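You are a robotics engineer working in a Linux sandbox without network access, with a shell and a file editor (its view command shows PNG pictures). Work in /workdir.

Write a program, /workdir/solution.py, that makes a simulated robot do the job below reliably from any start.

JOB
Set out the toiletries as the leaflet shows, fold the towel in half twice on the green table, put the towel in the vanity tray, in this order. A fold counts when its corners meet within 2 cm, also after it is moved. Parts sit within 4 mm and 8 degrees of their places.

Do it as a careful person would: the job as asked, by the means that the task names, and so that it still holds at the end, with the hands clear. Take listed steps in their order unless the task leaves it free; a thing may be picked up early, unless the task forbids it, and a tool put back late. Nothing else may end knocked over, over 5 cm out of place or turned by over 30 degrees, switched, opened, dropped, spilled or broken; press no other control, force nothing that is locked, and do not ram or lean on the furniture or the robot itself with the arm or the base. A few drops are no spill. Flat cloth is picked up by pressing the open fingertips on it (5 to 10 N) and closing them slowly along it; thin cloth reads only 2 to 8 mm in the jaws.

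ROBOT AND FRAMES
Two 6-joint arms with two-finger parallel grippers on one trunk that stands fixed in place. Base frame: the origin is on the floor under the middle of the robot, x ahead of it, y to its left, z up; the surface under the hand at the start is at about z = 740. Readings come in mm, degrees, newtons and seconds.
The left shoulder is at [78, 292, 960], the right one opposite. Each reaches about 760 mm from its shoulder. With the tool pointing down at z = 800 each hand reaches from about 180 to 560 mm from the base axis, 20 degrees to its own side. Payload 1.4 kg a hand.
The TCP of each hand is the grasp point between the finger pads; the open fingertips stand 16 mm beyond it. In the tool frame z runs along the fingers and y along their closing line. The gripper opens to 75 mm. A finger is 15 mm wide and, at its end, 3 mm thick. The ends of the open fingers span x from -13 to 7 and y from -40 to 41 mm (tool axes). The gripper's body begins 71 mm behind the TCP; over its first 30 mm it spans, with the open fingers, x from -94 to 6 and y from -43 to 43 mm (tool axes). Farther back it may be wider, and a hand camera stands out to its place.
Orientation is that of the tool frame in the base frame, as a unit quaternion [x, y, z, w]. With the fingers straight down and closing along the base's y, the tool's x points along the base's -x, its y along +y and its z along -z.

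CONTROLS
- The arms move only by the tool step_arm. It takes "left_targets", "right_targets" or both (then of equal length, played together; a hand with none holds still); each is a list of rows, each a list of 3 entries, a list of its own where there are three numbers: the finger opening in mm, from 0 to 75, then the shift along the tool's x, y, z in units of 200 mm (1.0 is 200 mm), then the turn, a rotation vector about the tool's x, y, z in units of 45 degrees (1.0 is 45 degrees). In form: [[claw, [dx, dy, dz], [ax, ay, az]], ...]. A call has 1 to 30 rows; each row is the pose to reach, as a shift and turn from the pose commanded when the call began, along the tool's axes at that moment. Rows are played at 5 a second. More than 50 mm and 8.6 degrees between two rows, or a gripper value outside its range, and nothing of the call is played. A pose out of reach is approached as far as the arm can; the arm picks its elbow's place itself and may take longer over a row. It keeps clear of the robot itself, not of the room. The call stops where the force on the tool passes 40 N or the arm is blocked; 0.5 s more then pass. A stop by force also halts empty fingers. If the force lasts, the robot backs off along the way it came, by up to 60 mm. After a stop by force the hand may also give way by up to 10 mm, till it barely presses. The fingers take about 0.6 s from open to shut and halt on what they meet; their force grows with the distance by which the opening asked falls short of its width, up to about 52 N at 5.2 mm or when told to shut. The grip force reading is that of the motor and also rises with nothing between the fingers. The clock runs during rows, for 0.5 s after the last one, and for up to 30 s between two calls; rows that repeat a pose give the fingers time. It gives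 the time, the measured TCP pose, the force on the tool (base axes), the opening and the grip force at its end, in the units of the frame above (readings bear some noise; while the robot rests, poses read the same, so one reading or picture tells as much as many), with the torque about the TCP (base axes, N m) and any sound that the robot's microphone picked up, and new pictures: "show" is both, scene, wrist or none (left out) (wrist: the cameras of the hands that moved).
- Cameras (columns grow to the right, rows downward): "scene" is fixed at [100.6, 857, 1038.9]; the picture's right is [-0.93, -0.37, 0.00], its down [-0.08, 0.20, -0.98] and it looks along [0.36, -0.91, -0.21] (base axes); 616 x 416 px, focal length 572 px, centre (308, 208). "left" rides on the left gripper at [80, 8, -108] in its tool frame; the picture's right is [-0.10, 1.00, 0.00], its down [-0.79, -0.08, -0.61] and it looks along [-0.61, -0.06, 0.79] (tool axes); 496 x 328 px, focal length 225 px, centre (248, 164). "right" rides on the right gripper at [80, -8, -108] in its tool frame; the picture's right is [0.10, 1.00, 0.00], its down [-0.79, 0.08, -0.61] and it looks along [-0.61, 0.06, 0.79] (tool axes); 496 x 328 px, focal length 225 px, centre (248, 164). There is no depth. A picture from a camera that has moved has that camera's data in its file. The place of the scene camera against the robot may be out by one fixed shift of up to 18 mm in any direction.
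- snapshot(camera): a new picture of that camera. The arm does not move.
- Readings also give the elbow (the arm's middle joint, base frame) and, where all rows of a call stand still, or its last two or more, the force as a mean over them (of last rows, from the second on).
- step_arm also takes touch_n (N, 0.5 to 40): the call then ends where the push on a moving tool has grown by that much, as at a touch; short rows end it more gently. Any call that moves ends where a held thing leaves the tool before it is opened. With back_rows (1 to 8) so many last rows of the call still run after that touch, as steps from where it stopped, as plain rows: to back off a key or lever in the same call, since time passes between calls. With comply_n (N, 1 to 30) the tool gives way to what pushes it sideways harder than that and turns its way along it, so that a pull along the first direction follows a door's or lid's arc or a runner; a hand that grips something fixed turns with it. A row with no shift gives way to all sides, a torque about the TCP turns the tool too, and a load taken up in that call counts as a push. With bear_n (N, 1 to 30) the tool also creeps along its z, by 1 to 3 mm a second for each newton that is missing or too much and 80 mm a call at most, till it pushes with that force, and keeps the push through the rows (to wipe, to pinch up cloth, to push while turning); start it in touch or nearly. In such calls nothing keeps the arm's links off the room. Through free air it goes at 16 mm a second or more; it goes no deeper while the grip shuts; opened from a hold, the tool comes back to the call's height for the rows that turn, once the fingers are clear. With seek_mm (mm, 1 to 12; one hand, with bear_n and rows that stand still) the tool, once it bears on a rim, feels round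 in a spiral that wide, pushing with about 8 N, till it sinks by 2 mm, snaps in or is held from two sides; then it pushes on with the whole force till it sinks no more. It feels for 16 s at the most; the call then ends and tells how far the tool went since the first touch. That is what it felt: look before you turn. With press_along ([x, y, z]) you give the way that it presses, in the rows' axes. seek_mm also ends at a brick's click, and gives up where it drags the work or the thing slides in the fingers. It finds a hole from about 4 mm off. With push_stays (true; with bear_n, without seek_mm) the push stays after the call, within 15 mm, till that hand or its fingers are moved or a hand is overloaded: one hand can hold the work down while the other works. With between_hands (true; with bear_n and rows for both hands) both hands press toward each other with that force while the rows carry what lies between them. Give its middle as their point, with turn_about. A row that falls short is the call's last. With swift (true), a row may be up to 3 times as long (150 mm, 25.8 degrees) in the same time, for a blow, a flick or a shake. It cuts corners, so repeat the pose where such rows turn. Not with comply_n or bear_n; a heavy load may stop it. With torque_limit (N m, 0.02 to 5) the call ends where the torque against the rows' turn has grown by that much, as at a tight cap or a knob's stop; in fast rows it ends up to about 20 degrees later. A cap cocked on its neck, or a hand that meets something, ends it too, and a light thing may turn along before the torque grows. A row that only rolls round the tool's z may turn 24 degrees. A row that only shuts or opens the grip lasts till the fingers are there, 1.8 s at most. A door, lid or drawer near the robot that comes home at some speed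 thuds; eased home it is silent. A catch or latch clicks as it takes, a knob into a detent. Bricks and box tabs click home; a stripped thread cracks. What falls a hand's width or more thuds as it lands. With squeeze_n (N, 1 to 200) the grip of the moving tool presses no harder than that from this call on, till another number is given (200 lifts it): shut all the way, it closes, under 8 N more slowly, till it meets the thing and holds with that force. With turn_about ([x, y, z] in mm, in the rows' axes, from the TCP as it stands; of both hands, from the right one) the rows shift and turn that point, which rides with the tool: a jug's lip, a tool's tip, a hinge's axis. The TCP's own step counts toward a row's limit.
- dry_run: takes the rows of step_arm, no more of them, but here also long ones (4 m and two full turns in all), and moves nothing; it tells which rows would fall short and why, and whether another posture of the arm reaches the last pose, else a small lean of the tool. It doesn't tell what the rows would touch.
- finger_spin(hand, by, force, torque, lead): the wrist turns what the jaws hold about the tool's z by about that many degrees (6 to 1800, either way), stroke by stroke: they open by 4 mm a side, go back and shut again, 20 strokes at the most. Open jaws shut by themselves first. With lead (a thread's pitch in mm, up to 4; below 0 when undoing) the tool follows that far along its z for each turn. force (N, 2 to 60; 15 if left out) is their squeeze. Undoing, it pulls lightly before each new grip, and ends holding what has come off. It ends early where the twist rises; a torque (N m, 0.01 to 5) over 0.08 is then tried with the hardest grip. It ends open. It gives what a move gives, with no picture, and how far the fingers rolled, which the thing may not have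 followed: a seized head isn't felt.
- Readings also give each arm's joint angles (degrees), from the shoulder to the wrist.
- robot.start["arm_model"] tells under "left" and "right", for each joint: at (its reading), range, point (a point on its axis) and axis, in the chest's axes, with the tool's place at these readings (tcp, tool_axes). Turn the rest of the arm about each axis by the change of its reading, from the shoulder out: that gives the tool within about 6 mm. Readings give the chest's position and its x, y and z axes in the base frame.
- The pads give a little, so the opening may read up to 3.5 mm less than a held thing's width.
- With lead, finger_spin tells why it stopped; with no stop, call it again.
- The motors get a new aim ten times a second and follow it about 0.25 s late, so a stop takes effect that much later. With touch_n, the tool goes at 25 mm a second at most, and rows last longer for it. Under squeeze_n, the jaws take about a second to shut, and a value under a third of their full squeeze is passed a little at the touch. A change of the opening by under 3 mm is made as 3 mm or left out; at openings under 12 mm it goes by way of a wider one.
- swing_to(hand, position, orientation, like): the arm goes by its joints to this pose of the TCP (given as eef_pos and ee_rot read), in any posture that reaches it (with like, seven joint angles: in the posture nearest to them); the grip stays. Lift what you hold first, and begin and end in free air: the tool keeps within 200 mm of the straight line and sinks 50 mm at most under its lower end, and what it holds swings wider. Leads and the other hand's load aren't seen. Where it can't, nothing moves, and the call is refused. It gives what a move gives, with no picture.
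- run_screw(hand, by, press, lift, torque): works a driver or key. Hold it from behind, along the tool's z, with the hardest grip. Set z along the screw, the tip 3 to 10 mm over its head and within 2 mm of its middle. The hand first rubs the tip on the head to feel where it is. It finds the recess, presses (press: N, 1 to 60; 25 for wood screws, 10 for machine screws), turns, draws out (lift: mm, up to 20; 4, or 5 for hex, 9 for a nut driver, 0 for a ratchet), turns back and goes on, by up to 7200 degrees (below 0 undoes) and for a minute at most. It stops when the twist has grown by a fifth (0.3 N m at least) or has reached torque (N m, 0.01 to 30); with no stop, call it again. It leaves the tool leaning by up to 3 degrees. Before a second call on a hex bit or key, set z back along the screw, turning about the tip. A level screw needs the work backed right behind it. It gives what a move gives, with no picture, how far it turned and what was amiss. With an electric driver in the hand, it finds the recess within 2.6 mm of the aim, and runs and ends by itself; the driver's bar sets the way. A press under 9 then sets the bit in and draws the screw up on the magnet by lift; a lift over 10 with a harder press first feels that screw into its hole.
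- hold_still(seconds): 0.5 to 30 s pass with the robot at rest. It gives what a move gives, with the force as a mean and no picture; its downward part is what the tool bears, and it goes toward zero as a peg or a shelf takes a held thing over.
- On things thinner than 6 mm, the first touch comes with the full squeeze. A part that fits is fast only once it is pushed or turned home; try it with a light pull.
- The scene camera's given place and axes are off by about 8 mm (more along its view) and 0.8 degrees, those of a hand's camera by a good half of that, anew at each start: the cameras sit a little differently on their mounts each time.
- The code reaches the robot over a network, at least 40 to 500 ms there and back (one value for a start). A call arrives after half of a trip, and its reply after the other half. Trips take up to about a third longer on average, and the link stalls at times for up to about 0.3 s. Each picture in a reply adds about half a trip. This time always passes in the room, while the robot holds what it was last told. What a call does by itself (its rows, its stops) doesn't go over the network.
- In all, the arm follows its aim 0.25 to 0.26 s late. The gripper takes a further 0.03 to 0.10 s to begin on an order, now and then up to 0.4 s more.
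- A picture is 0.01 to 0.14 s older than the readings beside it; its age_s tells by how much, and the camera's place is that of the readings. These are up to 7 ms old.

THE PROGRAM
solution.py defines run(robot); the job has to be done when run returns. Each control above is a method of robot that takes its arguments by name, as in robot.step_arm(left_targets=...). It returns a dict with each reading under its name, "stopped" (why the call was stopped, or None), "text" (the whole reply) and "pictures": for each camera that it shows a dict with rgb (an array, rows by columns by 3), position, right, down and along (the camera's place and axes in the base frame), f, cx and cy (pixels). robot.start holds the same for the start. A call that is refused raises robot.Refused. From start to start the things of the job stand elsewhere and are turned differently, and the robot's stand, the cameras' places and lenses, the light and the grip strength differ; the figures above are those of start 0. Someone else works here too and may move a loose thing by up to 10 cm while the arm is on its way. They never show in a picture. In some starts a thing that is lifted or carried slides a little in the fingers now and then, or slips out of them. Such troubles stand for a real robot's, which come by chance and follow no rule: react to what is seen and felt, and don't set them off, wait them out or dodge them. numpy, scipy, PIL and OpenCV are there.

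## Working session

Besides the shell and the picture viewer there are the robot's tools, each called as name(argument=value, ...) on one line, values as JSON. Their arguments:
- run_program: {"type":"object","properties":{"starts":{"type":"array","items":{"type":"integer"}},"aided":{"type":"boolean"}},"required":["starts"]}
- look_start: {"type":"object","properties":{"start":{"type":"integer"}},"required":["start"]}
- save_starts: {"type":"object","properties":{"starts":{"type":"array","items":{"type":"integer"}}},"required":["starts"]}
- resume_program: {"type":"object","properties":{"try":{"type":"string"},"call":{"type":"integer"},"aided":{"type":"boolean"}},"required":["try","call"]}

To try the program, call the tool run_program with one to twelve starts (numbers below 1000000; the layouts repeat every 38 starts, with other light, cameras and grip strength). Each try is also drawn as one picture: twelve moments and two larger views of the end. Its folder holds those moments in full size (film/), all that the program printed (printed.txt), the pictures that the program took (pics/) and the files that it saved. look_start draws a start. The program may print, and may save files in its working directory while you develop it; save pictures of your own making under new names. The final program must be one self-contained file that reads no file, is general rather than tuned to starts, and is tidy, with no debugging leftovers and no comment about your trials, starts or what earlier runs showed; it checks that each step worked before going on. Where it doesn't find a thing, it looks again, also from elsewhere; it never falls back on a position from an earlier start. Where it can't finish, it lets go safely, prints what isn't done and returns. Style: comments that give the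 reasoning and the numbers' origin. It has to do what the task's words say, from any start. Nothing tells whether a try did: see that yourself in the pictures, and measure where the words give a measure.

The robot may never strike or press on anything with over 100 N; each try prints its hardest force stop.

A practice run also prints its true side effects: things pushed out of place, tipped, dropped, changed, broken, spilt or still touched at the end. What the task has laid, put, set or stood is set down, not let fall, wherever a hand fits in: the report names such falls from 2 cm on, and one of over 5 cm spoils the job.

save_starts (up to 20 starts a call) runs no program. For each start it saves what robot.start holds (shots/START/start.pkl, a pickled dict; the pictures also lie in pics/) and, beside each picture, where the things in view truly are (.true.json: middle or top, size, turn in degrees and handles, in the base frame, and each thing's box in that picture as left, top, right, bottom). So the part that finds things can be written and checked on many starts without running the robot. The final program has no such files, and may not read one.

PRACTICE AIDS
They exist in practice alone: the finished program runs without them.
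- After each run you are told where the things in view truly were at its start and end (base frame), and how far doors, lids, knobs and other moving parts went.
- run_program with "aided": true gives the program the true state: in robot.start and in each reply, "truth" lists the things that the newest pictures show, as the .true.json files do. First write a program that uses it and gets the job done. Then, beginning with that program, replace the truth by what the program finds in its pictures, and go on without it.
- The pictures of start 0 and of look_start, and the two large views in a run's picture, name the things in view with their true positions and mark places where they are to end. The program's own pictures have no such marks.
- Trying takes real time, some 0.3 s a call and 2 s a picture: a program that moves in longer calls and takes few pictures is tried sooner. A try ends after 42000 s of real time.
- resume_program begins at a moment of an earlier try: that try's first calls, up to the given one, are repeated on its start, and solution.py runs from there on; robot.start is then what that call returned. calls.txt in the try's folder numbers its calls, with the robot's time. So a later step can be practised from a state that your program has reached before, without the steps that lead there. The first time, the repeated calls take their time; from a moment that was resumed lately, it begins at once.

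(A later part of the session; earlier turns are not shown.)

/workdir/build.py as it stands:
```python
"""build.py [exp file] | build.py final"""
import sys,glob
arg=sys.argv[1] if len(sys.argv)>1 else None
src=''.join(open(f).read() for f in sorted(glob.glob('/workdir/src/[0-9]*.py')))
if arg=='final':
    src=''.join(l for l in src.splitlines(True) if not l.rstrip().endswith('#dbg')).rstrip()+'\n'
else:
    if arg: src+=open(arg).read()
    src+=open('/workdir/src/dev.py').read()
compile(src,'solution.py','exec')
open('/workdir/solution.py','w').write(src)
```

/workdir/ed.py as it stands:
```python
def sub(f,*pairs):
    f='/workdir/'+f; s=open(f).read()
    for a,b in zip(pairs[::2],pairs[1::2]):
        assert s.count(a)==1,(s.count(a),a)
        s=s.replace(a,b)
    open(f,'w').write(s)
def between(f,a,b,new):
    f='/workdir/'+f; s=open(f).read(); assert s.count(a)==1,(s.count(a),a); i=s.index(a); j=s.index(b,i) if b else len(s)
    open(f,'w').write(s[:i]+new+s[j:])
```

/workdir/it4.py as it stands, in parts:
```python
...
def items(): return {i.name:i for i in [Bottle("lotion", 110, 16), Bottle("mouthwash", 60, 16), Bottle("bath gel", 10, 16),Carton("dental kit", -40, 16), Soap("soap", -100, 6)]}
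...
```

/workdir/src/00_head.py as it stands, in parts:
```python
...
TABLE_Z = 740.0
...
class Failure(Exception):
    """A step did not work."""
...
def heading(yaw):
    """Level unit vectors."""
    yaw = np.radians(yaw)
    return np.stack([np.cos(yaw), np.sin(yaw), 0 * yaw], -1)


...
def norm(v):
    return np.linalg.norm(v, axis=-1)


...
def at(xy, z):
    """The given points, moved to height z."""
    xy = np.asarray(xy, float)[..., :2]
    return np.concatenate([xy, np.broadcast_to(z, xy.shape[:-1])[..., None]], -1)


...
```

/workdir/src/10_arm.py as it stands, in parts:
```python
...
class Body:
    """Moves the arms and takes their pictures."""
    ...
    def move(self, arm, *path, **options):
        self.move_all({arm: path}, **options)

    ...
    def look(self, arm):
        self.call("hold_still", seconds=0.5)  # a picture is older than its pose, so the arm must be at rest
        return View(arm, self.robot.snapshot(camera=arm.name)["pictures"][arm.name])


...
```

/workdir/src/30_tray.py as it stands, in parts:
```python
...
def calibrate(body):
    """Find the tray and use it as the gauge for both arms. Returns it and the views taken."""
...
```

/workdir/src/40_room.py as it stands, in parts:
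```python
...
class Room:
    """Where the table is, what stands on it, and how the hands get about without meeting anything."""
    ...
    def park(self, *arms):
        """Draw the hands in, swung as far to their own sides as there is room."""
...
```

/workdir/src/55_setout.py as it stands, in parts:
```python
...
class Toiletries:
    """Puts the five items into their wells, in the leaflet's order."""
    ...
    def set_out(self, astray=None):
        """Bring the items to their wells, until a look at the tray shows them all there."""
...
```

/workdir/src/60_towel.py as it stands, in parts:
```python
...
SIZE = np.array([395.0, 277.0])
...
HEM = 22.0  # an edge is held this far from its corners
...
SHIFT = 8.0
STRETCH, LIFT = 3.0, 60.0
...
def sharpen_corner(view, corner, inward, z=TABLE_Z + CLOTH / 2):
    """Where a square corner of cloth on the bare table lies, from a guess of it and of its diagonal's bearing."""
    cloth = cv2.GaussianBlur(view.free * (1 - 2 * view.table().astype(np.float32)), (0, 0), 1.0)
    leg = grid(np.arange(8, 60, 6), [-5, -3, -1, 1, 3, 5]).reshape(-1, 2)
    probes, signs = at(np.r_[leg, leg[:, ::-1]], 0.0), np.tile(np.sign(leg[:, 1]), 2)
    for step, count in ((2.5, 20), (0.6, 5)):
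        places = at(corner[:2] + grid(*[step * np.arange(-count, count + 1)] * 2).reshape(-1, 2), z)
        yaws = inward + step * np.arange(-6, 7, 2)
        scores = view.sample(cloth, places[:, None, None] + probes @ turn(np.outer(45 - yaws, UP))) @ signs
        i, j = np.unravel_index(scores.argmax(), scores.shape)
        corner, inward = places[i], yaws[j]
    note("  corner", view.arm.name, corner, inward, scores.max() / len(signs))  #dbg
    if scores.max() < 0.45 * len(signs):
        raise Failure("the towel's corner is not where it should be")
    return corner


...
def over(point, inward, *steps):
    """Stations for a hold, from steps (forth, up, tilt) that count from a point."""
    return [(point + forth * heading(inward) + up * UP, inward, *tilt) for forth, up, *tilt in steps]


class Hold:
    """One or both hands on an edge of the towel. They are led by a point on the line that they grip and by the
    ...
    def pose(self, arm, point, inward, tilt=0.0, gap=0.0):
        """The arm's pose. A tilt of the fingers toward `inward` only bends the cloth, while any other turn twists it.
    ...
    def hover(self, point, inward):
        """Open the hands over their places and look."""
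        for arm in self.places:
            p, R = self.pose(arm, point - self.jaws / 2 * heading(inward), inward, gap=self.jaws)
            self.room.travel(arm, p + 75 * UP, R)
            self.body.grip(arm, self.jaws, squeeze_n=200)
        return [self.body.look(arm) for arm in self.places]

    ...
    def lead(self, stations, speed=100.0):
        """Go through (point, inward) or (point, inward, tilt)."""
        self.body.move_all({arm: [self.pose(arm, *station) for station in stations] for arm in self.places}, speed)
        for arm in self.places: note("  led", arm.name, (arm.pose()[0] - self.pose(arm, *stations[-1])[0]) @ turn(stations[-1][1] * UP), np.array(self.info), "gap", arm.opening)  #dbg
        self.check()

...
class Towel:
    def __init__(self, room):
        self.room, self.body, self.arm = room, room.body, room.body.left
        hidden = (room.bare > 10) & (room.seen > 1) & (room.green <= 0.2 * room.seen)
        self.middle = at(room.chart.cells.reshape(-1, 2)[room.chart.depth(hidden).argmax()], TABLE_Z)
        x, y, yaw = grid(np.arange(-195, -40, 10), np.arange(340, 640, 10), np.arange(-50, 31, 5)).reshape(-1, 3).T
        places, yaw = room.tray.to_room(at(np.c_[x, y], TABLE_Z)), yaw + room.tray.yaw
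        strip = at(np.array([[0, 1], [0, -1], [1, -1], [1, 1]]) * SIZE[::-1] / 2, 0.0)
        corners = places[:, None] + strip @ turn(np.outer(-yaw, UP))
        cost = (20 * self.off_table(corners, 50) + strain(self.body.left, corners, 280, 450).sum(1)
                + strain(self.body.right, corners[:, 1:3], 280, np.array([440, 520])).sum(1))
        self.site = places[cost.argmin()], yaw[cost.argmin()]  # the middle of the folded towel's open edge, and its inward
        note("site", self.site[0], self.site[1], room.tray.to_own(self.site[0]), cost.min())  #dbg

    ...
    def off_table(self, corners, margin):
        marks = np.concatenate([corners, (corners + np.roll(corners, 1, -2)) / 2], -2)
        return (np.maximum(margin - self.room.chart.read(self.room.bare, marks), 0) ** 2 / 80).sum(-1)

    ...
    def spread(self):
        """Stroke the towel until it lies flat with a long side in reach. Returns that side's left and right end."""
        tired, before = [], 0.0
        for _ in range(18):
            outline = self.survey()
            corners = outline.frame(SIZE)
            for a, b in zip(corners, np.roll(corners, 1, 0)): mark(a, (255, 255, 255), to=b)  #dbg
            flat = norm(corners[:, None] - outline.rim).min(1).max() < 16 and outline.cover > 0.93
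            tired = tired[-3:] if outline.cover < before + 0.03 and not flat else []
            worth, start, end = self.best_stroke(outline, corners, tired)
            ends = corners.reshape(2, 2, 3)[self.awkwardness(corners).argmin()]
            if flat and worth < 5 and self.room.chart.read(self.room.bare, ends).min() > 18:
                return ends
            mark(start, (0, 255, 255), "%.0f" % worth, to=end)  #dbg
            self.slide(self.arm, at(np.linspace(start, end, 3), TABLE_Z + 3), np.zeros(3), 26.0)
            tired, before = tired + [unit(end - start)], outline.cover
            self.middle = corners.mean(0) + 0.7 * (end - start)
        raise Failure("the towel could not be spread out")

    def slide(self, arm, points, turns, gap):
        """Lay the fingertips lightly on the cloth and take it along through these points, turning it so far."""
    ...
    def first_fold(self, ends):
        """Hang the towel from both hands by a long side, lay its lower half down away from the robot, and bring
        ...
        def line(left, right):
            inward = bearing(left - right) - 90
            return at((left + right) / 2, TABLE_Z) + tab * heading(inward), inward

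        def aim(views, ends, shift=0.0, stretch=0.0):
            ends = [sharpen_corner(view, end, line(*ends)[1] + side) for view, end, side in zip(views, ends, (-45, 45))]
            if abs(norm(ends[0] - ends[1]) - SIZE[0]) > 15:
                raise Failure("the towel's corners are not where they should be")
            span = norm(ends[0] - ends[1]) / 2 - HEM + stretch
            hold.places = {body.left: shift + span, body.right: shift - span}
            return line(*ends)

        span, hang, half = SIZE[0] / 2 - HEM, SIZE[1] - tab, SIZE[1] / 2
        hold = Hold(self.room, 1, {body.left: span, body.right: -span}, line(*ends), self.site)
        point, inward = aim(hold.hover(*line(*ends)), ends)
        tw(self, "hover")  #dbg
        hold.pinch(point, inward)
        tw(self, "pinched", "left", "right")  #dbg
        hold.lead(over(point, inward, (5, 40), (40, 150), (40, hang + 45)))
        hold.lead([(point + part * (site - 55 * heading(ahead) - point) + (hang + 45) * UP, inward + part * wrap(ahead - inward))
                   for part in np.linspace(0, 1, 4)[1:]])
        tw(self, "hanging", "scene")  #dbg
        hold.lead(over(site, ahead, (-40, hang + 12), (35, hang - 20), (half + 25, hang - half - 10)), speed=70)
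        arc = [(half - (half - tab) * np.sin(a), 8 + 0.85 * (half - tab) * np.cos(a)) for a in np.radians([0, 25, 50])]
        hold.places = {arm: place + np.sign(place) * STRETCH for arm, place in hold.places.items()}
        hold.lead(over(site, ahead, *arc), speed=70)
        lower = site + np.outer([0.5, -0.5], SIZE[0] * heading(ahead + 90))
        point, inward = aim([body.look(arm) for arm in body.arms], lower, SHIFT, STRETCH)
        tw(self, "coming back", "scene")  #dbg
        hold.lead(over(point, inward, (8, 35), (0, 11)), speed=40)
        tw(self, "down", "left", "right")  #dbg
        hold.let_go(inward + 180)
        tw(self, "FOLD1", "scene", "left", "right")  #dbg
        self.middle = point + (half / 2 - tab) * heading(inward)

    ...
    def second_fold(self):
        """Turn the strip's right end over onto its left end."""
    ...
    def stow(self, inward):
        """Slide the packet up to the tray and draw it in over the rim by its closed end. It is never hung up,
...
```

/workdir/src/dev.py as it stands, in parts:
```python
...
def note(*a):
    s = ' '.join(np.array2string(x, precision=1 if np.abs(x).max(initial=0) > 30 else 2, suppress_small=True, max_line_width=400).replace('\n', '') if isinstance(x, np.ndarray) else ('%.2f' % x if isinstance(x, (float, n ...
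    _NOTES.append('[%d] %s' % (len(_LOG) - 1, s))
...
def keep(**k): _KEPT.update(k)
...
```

```bash
cd /workdir && python3 - <<'E'
from ed import *
f='src/60_towel.py'
sub(f,'''        def aim(views, ends, shift=0.0, stretch=0.0):
            ends = [sharpen_corner(view, end, line(*ends)[1] + side) for view, end, side in zip(views, ends, (-45, 45))]
            if abs(norm(ends[0] - ends[1]) - SIZE[0]) > 15:
                raise Failure("the towel's corners are not where they should be")
            span = norm(ends[0] - ends[1]) / 2 - HEM + stretch
            hold.places = {body.left: shift + span, body.right: shift - span}
            return line(*ends)

        span, hang, half = SIZE[0] / 2 - HEM, SIZE[1] - tab, SIZE[1] / 2
        hold = Hold(self.room, 1, {body.left: span, body.right: -span}, line(*ends), self.site)
        point, inward = aim(hold.hover(*line(*ends)), ends)
''','''        def aim(views, ends):
            ends = [sharpen_corner(view, end, line(*ends)[1] + side) for view, end, side in zip(views, ends, (-45, 45))]
            if abs(norm(ends[0] - ends[1]) - SIZE[0]) > 22:
                raise Failure("the towel's corners are not where they should be")
            return (*line(*ends), norm(ends[0] - ends[1]))

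        def places(length, shift=0.0):
            return {body.left: shift + length / 2 - HEM, body.right: shift - length / 2 + HEM}

        hang, half = SIZE[1] - 12, SIZE[1] / 2
        hold = Hold(self.room, 1, places(SIZE[0]), line(*ends), self.site)
        point, inward, length = aim(hold.hover(*line(*ends)), ends)
        hold.places = places(length)
''',
'''        hold.lead(over(point, inward, (5, 40), (40, 150), (40, hang + 45)))
        hold.lead([(point + part * (site - 55 * heading(ahead) - point)''','''        hold.places = places(SIZE[0] + 2 * STRETCH)
        hold.lead(over(point, inward, (5, 40), (40, 150), (40, hang + 45)))
        hold.lead([(point + part * (site - 20 * heading(ahead) - point)''',
'(-40, hang + 12), (35, hang - 20), (half + 25, hang - half - 10))','(-15, hang + 18), (8, hang - 4), (42, hang - 26), (half + 30, hang - half - 12))',
'''        hold.places = {arm: place + np.sign(place) * STRETCH for arm, place in hold.places.items()}
''','',
'''        point, inward = aim([body.look(arm) for arm in body.arms], lower, SHIFT, STRETCH)
''','''        point, inward, _ = aim([body.look(arm) for arm in body.arms], lower)
        hold.places = places(SIZE[0] + 2 * STRETCH, SHIFT)
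''',
'over(point, inward, (8, 35), (0, 11))','over(point, inward, (0, 35), (-10, 11))',
'scores.max() < 0.45 * len(signs)','scores.max() < 0.55 * len(signs)',
'20 * self.off_table(corners, 50)','20 * self.off_table(corners, 55)',
'''            self.slide(self.arm, at(np.linspace(start, end, 3), TABLE_Z + 3), np.zeros(3), 26.0)
''','''            try:
                self.slide(self.arm, at(np.linspace(start, end, 3), TABLE_Z + 3), np.zeros(3), 26.0)
            except Failure:  # a stroke that falls short does no harm
                self.body.move(self.arm, (at(self.arm.pose()[0], TABLE_Z + 120), self.arm.pose()[1]))
''')
E
cat > exp/e20.py <<'E'
def run(robot):
    body = Body(robot); keep(body=body)
    tray, views = calibrate(body)
    room = Room(body, tray, views); keep(tray=tray, room=room)
    X = Toiletries(room, views)
    X.set_out(); note('SETOUT')
    T = Towel(room); keep(towel=T)
    ends = T.spread(); note('SPREAD', ends)
    T.first_fold(ends)
    T.stow(T.second_fold())
    room.park(*body.arms)
E
python3 build.py exp/e20.py
```

```text
(no output)
```

run_program(starts=[12,13,14,15,16,17,18,20,21,22,23,24], aided=true)

```text
start 12: the program ran to its end; ended at 699 s after 435 calls; force stops 0; side effects: none; picture: runs/041_start12/film.png
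truly, at the start (base frame, mm): lotion bottle middle [290.0, 30.0, 779.0], turned -125.0 degrees; mouthwash bottle middle [487.0, 19.0, 779.0], turned 154.0 degrees; bath gel bottle middle [298.0, -378.0, 779.0], turned -109.0 degrees; dental kit middle [380.0, -458.0, 785.0], turned -127.0 degrees; wrapped soap middle [368.0, -540.0, 750.0], turned -67.0 degrees; towel middle [415.0, 198.0, 761.0], its own corners [[430.0, 236.0, 743.0], [464.0, 119.0, 744.0], [377.0, 79.0, 743.0], [354.0, 315.0, 743.0]], 31% lying open; green table top [580.0, 20.0, 740.0], turned -90.0 degrees; vanity tray top [470.0, -241.0, 746.0], turned -90.0 degrees; vanity tray middle [470.0, -275.0, 752.0], turned -90.0 degrees
truly, at the end (base frame, mm): lotion bottle middle [580.0, -378.0, 787.0], turned 158.0 degrees; mouthwash bottle middle [529.0, -378.0, 787.0], turned 101.0 degrees; bath gel bottle middle [479.0, -378.0, 787.0], turned -96.0 degrees; dental kit middle [431.0, -379.0, 793.0], turned -90.0 degrees; wrapped soap middle [370.0, -377.0, 768.0], turned -58.0 degrees; towel middle [430.0, -239.0, 759.0], its own corners [[361.0, -149.0, 749.0], [369.0, -146.0, 772.0], [370.0, -140.0, 769.0], [364.0, -147.0, 760.0]], 26% lying open; green table top [580.0, 20.0, 740.0], turned -90.0 degrees; vanity tray top [470.0, -241.0, 746.0], turned -90.0 degrees; vanity tray middle [470.0, -275.0, 752.0], turned -90.0 degrees

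start 13: the program ran to its end; ended at 663 s after 424 calls; force stops 0; side effects: none; picture: runs/041_start13/film.png
truly, at the start (base frame, mm): lotion bottle middle [270.0, 115.0, 779.0], turned -143.0 degrees; mouthwash bottle middle [284.0, -80.0, 779.0], turned -58.0 degrees; bath gel bottle middle [272.0, -160.0, 779.0], turned 47.0 degrees; dental kit middle [286.0, -343.0, 785.0], turned 84.0 degrees; wrapped soap middle [260.0, -235.0, 750.0], turned -89.0 degrees; towel middle [490.0, 289.0, 761.0], its own corners [[498.0, 322.0, 743.0], [557.0, 204.0, 743.0], [498.0, 183.0, 768.0], [399.0, 400.0, 743.0]], 30% lying open; green table top [580.0, 170.0, 740.0], turned -90.0 degrees; vanity tray top [470.0, -91.0, 746.0], turned -90.0 degrees; vanity tray middle [470.0, -125.0, 752.0], turned -90.0 degrees
truly, at the end (base frame, mm): lotion bottle middle [581.0, -228.0, 787.0], turned 149.0 degrees; mouthwash bottle middle [531.0, -229.0, 787.0], turned -108.0 degrees; bath gel bottle middle [481.0, -229.0, 787.0], turned 10.0 degrees; dental kit middle [430.0, -229.0, 793.0], turned 89.0 degrees; wrapped soap middle [370.0, -229.0, 768.0], turned -151.0 degrees; towel middle [345.0, 288.0, 746.0], its own corners [[274.0, 480.0, 743.0], [286.0, 85.0, 743.0], [282.0, 99.0, 761.0], [276.0, 484.0, 754.0]], 51% lying open; green table top [580.0, 170.0, 740.0], turned -90.0 degrees; vanity tray top [470.0, -91.0, 746.0], turned -90.0 degrees; vanity tray middle [470.0, -125.0, 752.0], turned -90.0 degrees
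e) for end, side in zip(ends, sides)], TABLE_Z)
                      ~~~~~~~~~~~~~~^^^^^^^^^^^^^^^^^^^^^^^^^^^^^^^^^
  File "solution.py", line 1557, in sharpen_corner
    raise Failure("the towel's corner is not where it should be")
<run_path>.Failure: the towel's corner is not where it should be

start 14: the program ran to its end; ended at 652 s after 427 calls; force stops 0; side effects: none; picture: runs/041_start14/film.png
truly, at the start (base frame, mm): lotion bottle middle [405.0, 69.0, 779.0], turned -114.0 degrees; mouthwash bottle middle [339.0, -371.0, 779.0], turned -129.0 degrees; bath gel bottle middle [312.0, -265.0, 779.0], turned 114.0 degrees; dental kit middle [335.0, -155.0, 785.0], turned -96.0 degrees; wrapped soap middle [453.0, -19.0, 750.0], turned 155.0 degrees; towel middle [496.0, 232.0, 763.0], its own corners [[497.0, 270.0, 743.0], [568.0, 167.0, 744.0], [500.0, 126.0, 768.0], [399.0, 317.0, 743.0]], 28% lying open; green table top [630.0, 70.0, 740.0], turned -90.0 degrees; vanity tray top [520.0, -191.0, 746.0], turned -90.0 degrees; vanity tray middle [520.0, -225.0, 752.0], turned -90.0 degrees
truly, at the end (base frame, mm): lotion bottle middle [630.0, -329.0, 787.0], turned -164.0 degrees; mouthwash bottle middle [579.0, -329.0, 787.0], turned -90.0 degrees; bath gel bottle middle [530.0, -329.0, 787.0], turned 81.0 degrees; dental kit middle [479.0, -329.0, 793.0], turned -90.0 degrees; wrapped soap middle [419.0, -330.0, 768.0], turned 117.0 degrees; towel middle [395.0, 257.0, 746.0], its own corners [[344.0, 454.0, 743.0], [318.0, 62.0, 745.0], [314.0, 74.0, 749.0], [348.0, 462.0, 752.0]], 52% lying open; green table top [630.0, 70.0, 740.0], turned -90.0 degrees; vanity tray top [520.0, -191.0, 746.0], turned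 -90.0 degrees; vanity tray middle [520.0, -225.0, 752.0], turned -90.0 degrees
e) for end, side in zip(ends, sides)], TABLE_Z)
                      ~~~~~~~~~~~~~~^^^^^^^^^^^^^^^^^^^^^^^^^^^^^^^^^
  File "solution.py", line 1557, in sharpen_corner
    raise Failure("the towel's corner is not where it should be")
<run_path>.Failure: the towel's corner is not where it should be

start 15: the program ran to its end; ended at 784 s after 489 calls; force stops 0; side effects: none; picture: runs/041_start15/film.png
truly, at the start (base frame, mm): lotion bottle middle [565.0, 114.0, 779.0], turned 4.0 degrees; mouthwash bottle middle [372.0, -79.0, 779.0], turned -161.0 degrees; bath gel bottle middle [460.0, -393.0, 779.0], turned -28.0 degrees; dental kit middle [347.0, -332.0, 785.0], turned -27.0 degrees; wrapped soap middle [381.0, -211.0, 750.0], turned -54.0 degrees; towel middle [590.0, 283.0, 762.0], its own corners [[591.0, 318.0, 743.0], [655.0, 212.0, 744.0], [584.0, 178.0, 767.0], [499.0, 371.0, 743.0]], 27% lying open; vanity tray top [570.0, -141.0, 746.0], turned -90.0 degrees; vanity tray middle [570.0, -175.0, 752.0], turned -90.0 degrees
truly, at the end (base frame, mm): lotion bottle middle [679.0, -278.0, 787.0], turned -28.0 degrees; mouthwash bottle middle [629.0, -279.0, 787.0], turned 160.0 degrees; bath gel bottle middle [579.0, -278.0, 787.0], turned -13.0 degrees; dental kit middle [530.0, -279.0, 793.0], turned -89.0 degrees; wrapped soap middle [471.0, -280.0, 768.0], turned -62.0 degrees; towel middle [521.0, -144.0, 759.0], its own corners [[456.0, -50.0, 749.0], [454.0, -56.0, 767.0], [455.0, -46.0, 760.0], [456.0, -52.0, 755.0]], 26% lying open; green table top [680.0, 120.0, 740.0], turned -90.0 degrees; vanity tray top [570.0, -141.0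, 746.0], turned -90.0 degrees; vanity tray middle [570.0, -175.0, 752.0], turned -90.0 degrees

start 16: the program ran to its end; ended at 462 s after 324 calls; force stops 0; side effects: van towel is still touched; picture: runs/041_start16/film.png
truly, at the start (base frame, mm): lotion bottle middle [335.0, 105.0, 779.0], turned 105.0 degrees; mouthwash bottle middle [391.0, 128.0, 779.0], turned -112.0 degrees; bath gel bottle middle [267.0, -137.0, 779.0], turned -45.0 degrees; dental kit middle [266.0, -340.0, 785.0], turned 44.0 degrees; wrapped soap middle [391.0, -355.0, 750.0], turned -179.0 degrees; towel middle [445.0, 325.0, 762.0], its own corners [[455.0, 360.0, 743.0], [507.0, 245.0, 744.0], [432.0, 222.0, 775.0], [371.0, 429.0, 743.0]], 28% lying open; green table top [580.0, 120.0, 740.0], turned -90.0 degrees; vanity tray top [470.0, -141.0, 746.0], turned -90.0 degrees; vanity tray middle [470.0, -175.0, 752.0], turned -90.0 degrees
truly, at the end (base frame, mm): lotion bottle middle [579.0, -278.0, 787.0], turned 48.0 degrees; mouthwash bottle middle [530.0, -279.0, 787.0], turned -171.0 degrees; bath gel bottle middle [479.0, -278.0, 787.0], turned -89.0 degrees; dental kit middle [430.0, -278.0, 793.0], turned 90.0 degrees; towel middle [396.0, 340.0, 748.0], its own corners [[538.0, 525.0, 749.0], [524.0, 136.0, 744.0], [247.0, 157.0, 745.0], [299.0, 530.0, 821.0]], 96% lying open; green table top [580.0, 120.0, 740.0], turned -90.0 degrees; vanity tray top [470.0, -141.0, 746.0], turned -90.0 degrees; vanity tray middle [470.0, -175.0, 752.0], turned -90.0 degrees
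**options)
    ~~~~~~~~~^^^^^^^^^^^^^^^^^^^^^
  File "solution.py", line 290, in play
    raise (Slipped if "left the tool" in reply["stopped"] else Failure)(reply["stopped"])
<run_path>.Slipped: stopped in row 5 (right hand): the held thing left the tool; the commanded pose is now the measured one

start 17: the program ran to its end; ended at 712 s after 388 calls; force stops 0; side effects: none; picture: runs/041_start17/film.png
truly, at the start (base frame, mm): lotion bottle middle [343.0, 144.0, 779.0], turned -38.0 degrees; mouthwash bottle middle [360.0, -269.0, 779.0], turned 141.0 degrees; bath gel bottle middle [286.0, 198.0, 779.0], turned 143.0 degrees; dental kit middle [213.0, -78.0, 785.0], turned -50.0 degrees; wrapped soap middle [214.0, -268.0, 750.0], turned 136.0 degrees; towel middle [309.0, 397.0, 760.0], its own corners [[325.0, 437.0, 743.0], [358.0, 317.0, 744.0], [266.0, 276.0, 743.0], [247.0, 525.0, 743.0]], 32% lying open; green table top [530.0, 220.0, 740.0], turned -90.0 degrees; vanity tray top [420.0, -41.0, 746.0], turned -90.0 degrees; vanity tray middle [420.0, -75.0, 752.0], turned -90.0 degrees
truly, at the end (base frame, mm): lotion bottle middle [530.0, -178.0, 787.0], turned -65.0 degrees; mouthwash bottle middle [480.0, -178.0, 787.0], turned 130.0 degrees; bath gel bottle middle [430.0, -179.0, 787.0], turned 76.0 degrees; dental kit middle [381.0, -179.0, 793.0], turned -90.0 degrees; wrapped soap middle [319.0, -177.0, 768.0], turned -56.0 degrees; towel middle [324.0, 330.0, 746.0], its own corners [[258.0, 525.0, 743.0], [259.0, 129.0, 743.0], [253.0, 144.0, 752.0], [259.0, 529.0, 753.0]], 53% lying open; green table top [530.0, 220.0, 740.0], turned -90.0 degrees; vanity tray top [420.0, -41.0, 746.0], turned -90.0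 degrees; vanity tray middle [420.0, -75.0, 752.0], turned -90.0 degrees
e) for end, side in zip(ends, sides)], TABLE_Z)
                      ~~~~~~~~~~~~~~^^^^^^^^^^^^^^^^^^^^^^^^^^^^^^^^^
  File "solution.py", line 1557, in sharpen_corner
    raise Failure("the towel's corner is not where it should be")
<run_path>.Failure: the towel's corner is not where it should be

start 18: the program ran to its end; ended at 807 s after 535 calls; force stops 0; side effects: none; picture: runs/041_start18/film.png
truly, at the start (base frame, mm): lotion bottle middle [430.0, 13.0, 779.0], turned 128.0 degrees; mouthwash bottle middle [344.0, -117.0, 779.0], turned 152.0 degrees; bath gel bottle middle [405.0, -411.0, 779.0], turned -161.0 degrees; dental kit middle [360.0, -515.0, 785.0], turned 126.0 degrees; wrapped soap middle [334.0, -284.0, 750.0], turned 35.0 degrees; towel middle [524.0, 189.0, 762.0], its own corners [[513.0, 224.0, 743.0], [621.0, 156.0, 743.0], [572.0, 96.0, 769.0], [410.0, 230.0, 743.0]], 28% lying open; green table top [630.0, 70.0, 740.0], turned -90.0 degrees; vanity tray top [520.0, -191.0, 746.0], turned -90.0 degrees; vanity tray middle [520.0, -225.0, 752.0], turned -90.0 degrees
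truly, at the end (base frame, mm): lotion bottle middle [629.0, -329.0, 787.0], turned 90.0 degrees; mouthwash bottle middle [580.0, -329.0, 787.0], turned 117.0 degrees; bath gel bottle middle [531.0, -329.0, 787.0], turned -138.0 degrees; dental kit middle [479.0, -329.0, 793.0], turned 90.0 degrees; wrapped soap middle [421.0, -329.0, 768.0], turned -1.0 degrees; towel middle [487.0, -191.0, 759.0], its own corners [[436.0, -89.0, 769.0], [441.0, -101.0, 784.0], [444.0, -93.0, 785.0], [434.0, -91.0, 775.0]], 25% lying open; green table top [630.0, 70.0, 740.0], turned -90.0 degrees; vanity tray top [520.0, -191.0, 746.0], turned -90.0 degrees; vanity tray middle [520.0, -225.0, 752.0], turned -90.0 degrees

start 20: the program ran to its end; ended at 731 s after 461 calls; force stops 0; side effects: none; picture: runs/041_start20/film.png
truly, at the start (base frame, mm): lotion bottle middle [345.0, -52.0, 779.0], turned -56.0 degrees; mouthwash bottle middle [310.0, -337.0, 779.0], turned -49.0 degrees; bath gel bottle middle [333.0, -175.0, 779.0], turned 53.0 degrees; dental kit middle [319.0, -260.0, 785.0], turned 114.0 degrees; wrapped soap middle [366.0, -526.0, 750.0], turned -54.0 degrees; towel middle [447.0, 196.0, 763.0], its own corners [[444.0, 230.0, 743.0], [530.0, 156.0, 743.0], [480.0, 97.0, 760.0], [348.0, 262.0, 743.0]], 28% lying open; green table top [630.0, 20.0, 740.0], turned -90.0 degrees; vanity tray top [520.0, -241.0, 746.0], turned -90.0 degrees; vanity tray middle [520.0, -275.0, 752.0], turned -90.0 degrees
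truly, at the end (base frame, mm): lotion bottle middle [629.0, -378.0, 787.0], turned -120.0 degrees; mouthwash bottle middle [581.0, -379.0, 787.0], turned -11.0 degrees; bath gel bottle middle [530.0, -379.0, 787.0], turned 33.0 degrees; dental kit middle [481.0, -379.0, 793.0], turned 90.0 degrees; wrapped soap middle [421.0, -379.0, 768.0], turned -10.0 degrees; towel middle [482.0, -243.0, 759.0], its own corners [[424.0, -145.0, 749.0], [430.0, -149.0, 771.0], [436.0, -137.0, 768.0], [418.0, -146.0, 753.0]], 26% lying open; green table top [630.0, 20.0, 740.0], turned -90.0 degrees; vanity tray top [520.0, -241.0, 746.0], turned -90.0 degrees; vanity tray middle [520.0, -275.0, 752.0], turned -90.0 degrees

start 21: the program ran to its end; ended at 765 s after 500 calls; force stops 0; side effects: none; picture: runs/041_start21/film.png
truly, at the start (base frame, mm): lotion bottle middle [396.0, -180.0, 779.0], turned -53.0 degrees; mouthwash bottle middle [417.0, 122.0, 779.0], turned -24.0 degrees; bath gel bottle middle [454.0, 18.0, 779.0], turned 48.0 degrees; dental kit middle [509.0, -386.0, 785.0], turned -48.0 degrees; wrapped soap middle [368.0, -276.0, 750.0], turned -147.0 degrees; towel middle [524.0, 220.0, 762.0], its own corners [[530.0, 251.0, 743.0], [578.0, 137.0, 744.0], [502.0, 116.0, 774.0], [445.0, 323.0, 743.0]], 28% lying open; green table top [680.0, 120.0, 740.0], turned -90.0 degrees; vanity tray top [570.0, -141.0, 746.0], turned -90.0 degrees; vanity tray middle [570.0, -175.0, 752.0], turned -90.0 degrees
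truly, at the end (base frame, mm): lotion bottle middle [680.0, -278.0, 787.0], turned -67.0 degrees; mouthwash bottle middle [629.0, -278.0, 787.0], turned -71.0 degrees; bath gel bottle middle [580.0, -279.0, 787.0], turned 8.0 degrees; dental kit middle [529.0, -279.0, 793.0], turned -89.0 degrees; wrapped soap middle [471.0, -279.0, 768.0], turned -153.0 degrees; towel middle [531.0, 251.0, 744.0], its own corners [[686.0, 435.0, 743.0], [647.0, 39.0, 744.0], [371.0, 76.0, 743.0], [417.0, 400.0, 743.0]], 96% lying open; vanity tray top [570.0, -141.0, 746.0], turned -90.0 degrees; vanity tray middle [570.0, -175.0, 752.0], turned -90.0 degrees
run
    try: _run(_Logged(robot))
         ~~~~^^^^^^^^^^^^^^^^
  File "solution.py", line 1913, in run
    ends = T.spread(); note('SPREAD', ends)
  File "solution.py", line 1767, in spread
    raise Failure("the towel could not be spread out")
<run_path>.Failure: the towel could not be spread out

start 22: the program ran to its end; ended at 660 s after 427 calls; force stops 0; side effects: none; picture: runs/041_start22/film.png
truly, at the start (base frame, mm): lotion bottle middle [378.0, -177.0, 779.0], turned 95.0 degrees; mouthwash bottle middle [452.0, 44.0, 779.0], turned 46.0 degrees; bath gel bottle middle [420.0, -435.0, 779.0], turned -170.0 degrees; dental kit middle [345.0, 7.0, 785.0], turned 165.0 degrees; wrapped soap middle [372.0, -329.0, 750.0], turned -96.0 degrees; towel middle [472.0, 293.0, 761.0], its own corners [[464.0, 331.0, 743.0], [558.0, 251.0, 744.0], [507.0, 189.0, 768.0], [365.0, 355.0, 743.0]], 29% lying open; green table top [680.0, 120.0, 740.0], turned -90.0 degrees; vanity tray top [570.0, -141.0, 746.0], turned -90.0 degrees; vanity tray middle [570.0, -175.0, 752.0], turned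 -90.0 degrees
truly, at the end (base frame, mm): lotion bottle middle [681.0, -279.0, 787.0], turned 73.0 degrees; mouthwash bottle middle [630.0, -279.0, 787.0], turned 1.0 degrees; bath gel bottle middle [579.0, -279.0, 787.0], turned -142.0 degrees; dental kit middle [531.0, -278.0, 793.0], turned 91.0 degrees; wrapped soap middle [471.0, -279.0, 768.0], turned -87.0 degrees; towel middle [527.0, -141.0, 759.0], its own corners [[467.0, -45.0, 749.0], [468.0, -48.0, 770.0], [477.0, -33.0, 770.0], [464.0, -44.0, 755.0]], 27% lying open; green table top [680.0, 120.0, 740.0], turned -90.0 degrees; vanity tray top [570.0, -141.0, 746.0], turned -90.0 degrees; vanity tray middle [570.0, -175.0, 752.0], turned -90.0 degrees

start 23: the program ran to its end; ended at 505 s after 342 calls; force stops 0; side effects: van towel is still touched; picture: runs/041_start23/film.png
truly, at the start (base frame, mm): lotion bottle middle [308.0, 37.0, 779.0], turned 128.0 degrees; mouthwash bottle middle [266.0, -391.0, 779.0], turned 173.0 degrees; bath gel bottle middle [288.0, -279.0, 779.0], turned 34.0 degrees; dental kit middle [292.0, -184.0, 785.0], turned 89.0 degrees; wrapped soap middle [342.0, -373.0, 750.0], turned -21.0 degrees; towel middle [373.0, 190.0, 763.0], its own corners [[360.0, 222.0, 743.0], [464.0, 166.0, 744.0], [421.0, 100.0, 769.0], [254.0, 226.0, 743.0]], 28% lying open; green table top [580.0, 120.0, 740.0], turned -90.0 degrees; vanity tray top [470.0, -141.0, 746.0], turned -90.0 degrees; vanity tray middle [470.0, -175.0, 752.0], turned -90.0 degrees
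truly, at the end (base frame, mm): mouthwash bottle middle [531.0, -278.0, 787.0], turned -126.0 degrees; bath gel bottle middle [481.0, -279.0, 787.0], turned 27.0 degrees; dental kit middle [429.0, -279.0, 793.0], turned 90.0 degrees; wrapped soap middle [371.0, -279.0, 768.0], turned 11.0 degrees; towel middle [389.0, 247.0, 753.0], its own corners [[297.0, 449.0, 743.0], [260.0, 55.0, 743.0], [356.0, 71.0, 748.0], [478.0, 413.0, 868.0]], 71% lying open; green table top [580.0, 120.0, 740.0], turned -90.0 degrees; vanity tray middle [470.0, -175.0, 752.0], turned -90.0 degrees; leaflet middle [759.0, 123.0, 873.0], turned -80.0 degrees
*options)
    ~~~~~~~~~^^^^^^^^^^^^^^^^^^^^^
  File "solution.py", line 290, in play
    raise (Slipped if "left the tool" in reply["stopped"] else Failure)(reply["stopped"])
<run_path>.Slipped: stopped in row 22 (right hand): the held thing left the tool; the commanded pose is now the measured one

start 24: the program ran to its end; ended at 536 s after 337 calls; force stops 0; side effects: none; picture: runs/041_start24/film.png
truly, at the start (base frame, mm): lotion bottle middle [374.0, 115.0, 779.0], turned -24.0 degrees; mouthwash bottle middle [302.0, 210.0, 779.0], turned 65.0 degrees; bath gel bottle middle [290.0, -28.0, 779.0], turned -127.0 degrees; dental kit middle [269.0, -82.0, 785.0], turned 88.0 degrees; wrapped soap middle [295.0, -299.0, 750.0], turned -167.0 degrees; towel middle [425.0, 376.0, 762.0], its own corners [[419.0, 413.0, 743.0], [514.0, 333.0, 744.0], [456.0, 277.0, 770.0], [318.0, 435.0, 743.0]], 29% lying open; green table top [580.0, 220.0, 740.0], turned -90.0 degrees; vanity tray top [470.0, -41.0, 746.0], turned -90.0 degrees; vanity tray middle [470.0, -75.0, 752.0], turned -90.0 degrees
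truly, at the end (base frame, mm): lotion bottle middle [580.0, -178.0, 787.0], turned -65.0 degrees; mouthwash bottle middle [530.0, -179.0, 787.0], turned 5.0 degrees; bath gel bottle middle [480.0, -179.0, 787.0], turned -159.0 degrees; towel middle [475.0, 363.0, 743.0], its own corners [[465.0, 598.0, 748.0], [706.0, 287.0, 744.0], [486.0, 122.0, 743.0], [245.0, 434.0, 743.0]], 100% lying open; green table top [580.0, 220.0, 740.0], turned -90.0 degrees; vanity tray top [470.0, -41.0, 746.0], turned -90.0 degrees; vanity tray middle [470.0, -75.0, 752.0], turned -90.0 degrees; leaflet middle [748.0, 32.0, 873.0], turned -84.0 degrees
p, R = self.pose(arm, point + self.height * UP, inward, gap=self.jaws)
           ~~~~~~~~~^^^^^^^^^^^^^^^^^^^^^^^^^^^^^^^^^^^^^^^^^^^^^^^^^^^^^^
  File "solution.py", line 1609, in pose
    raise Failure("a part of the towel is out of reach")
<run_path>.Failure: a part of the towel is out of reach
```

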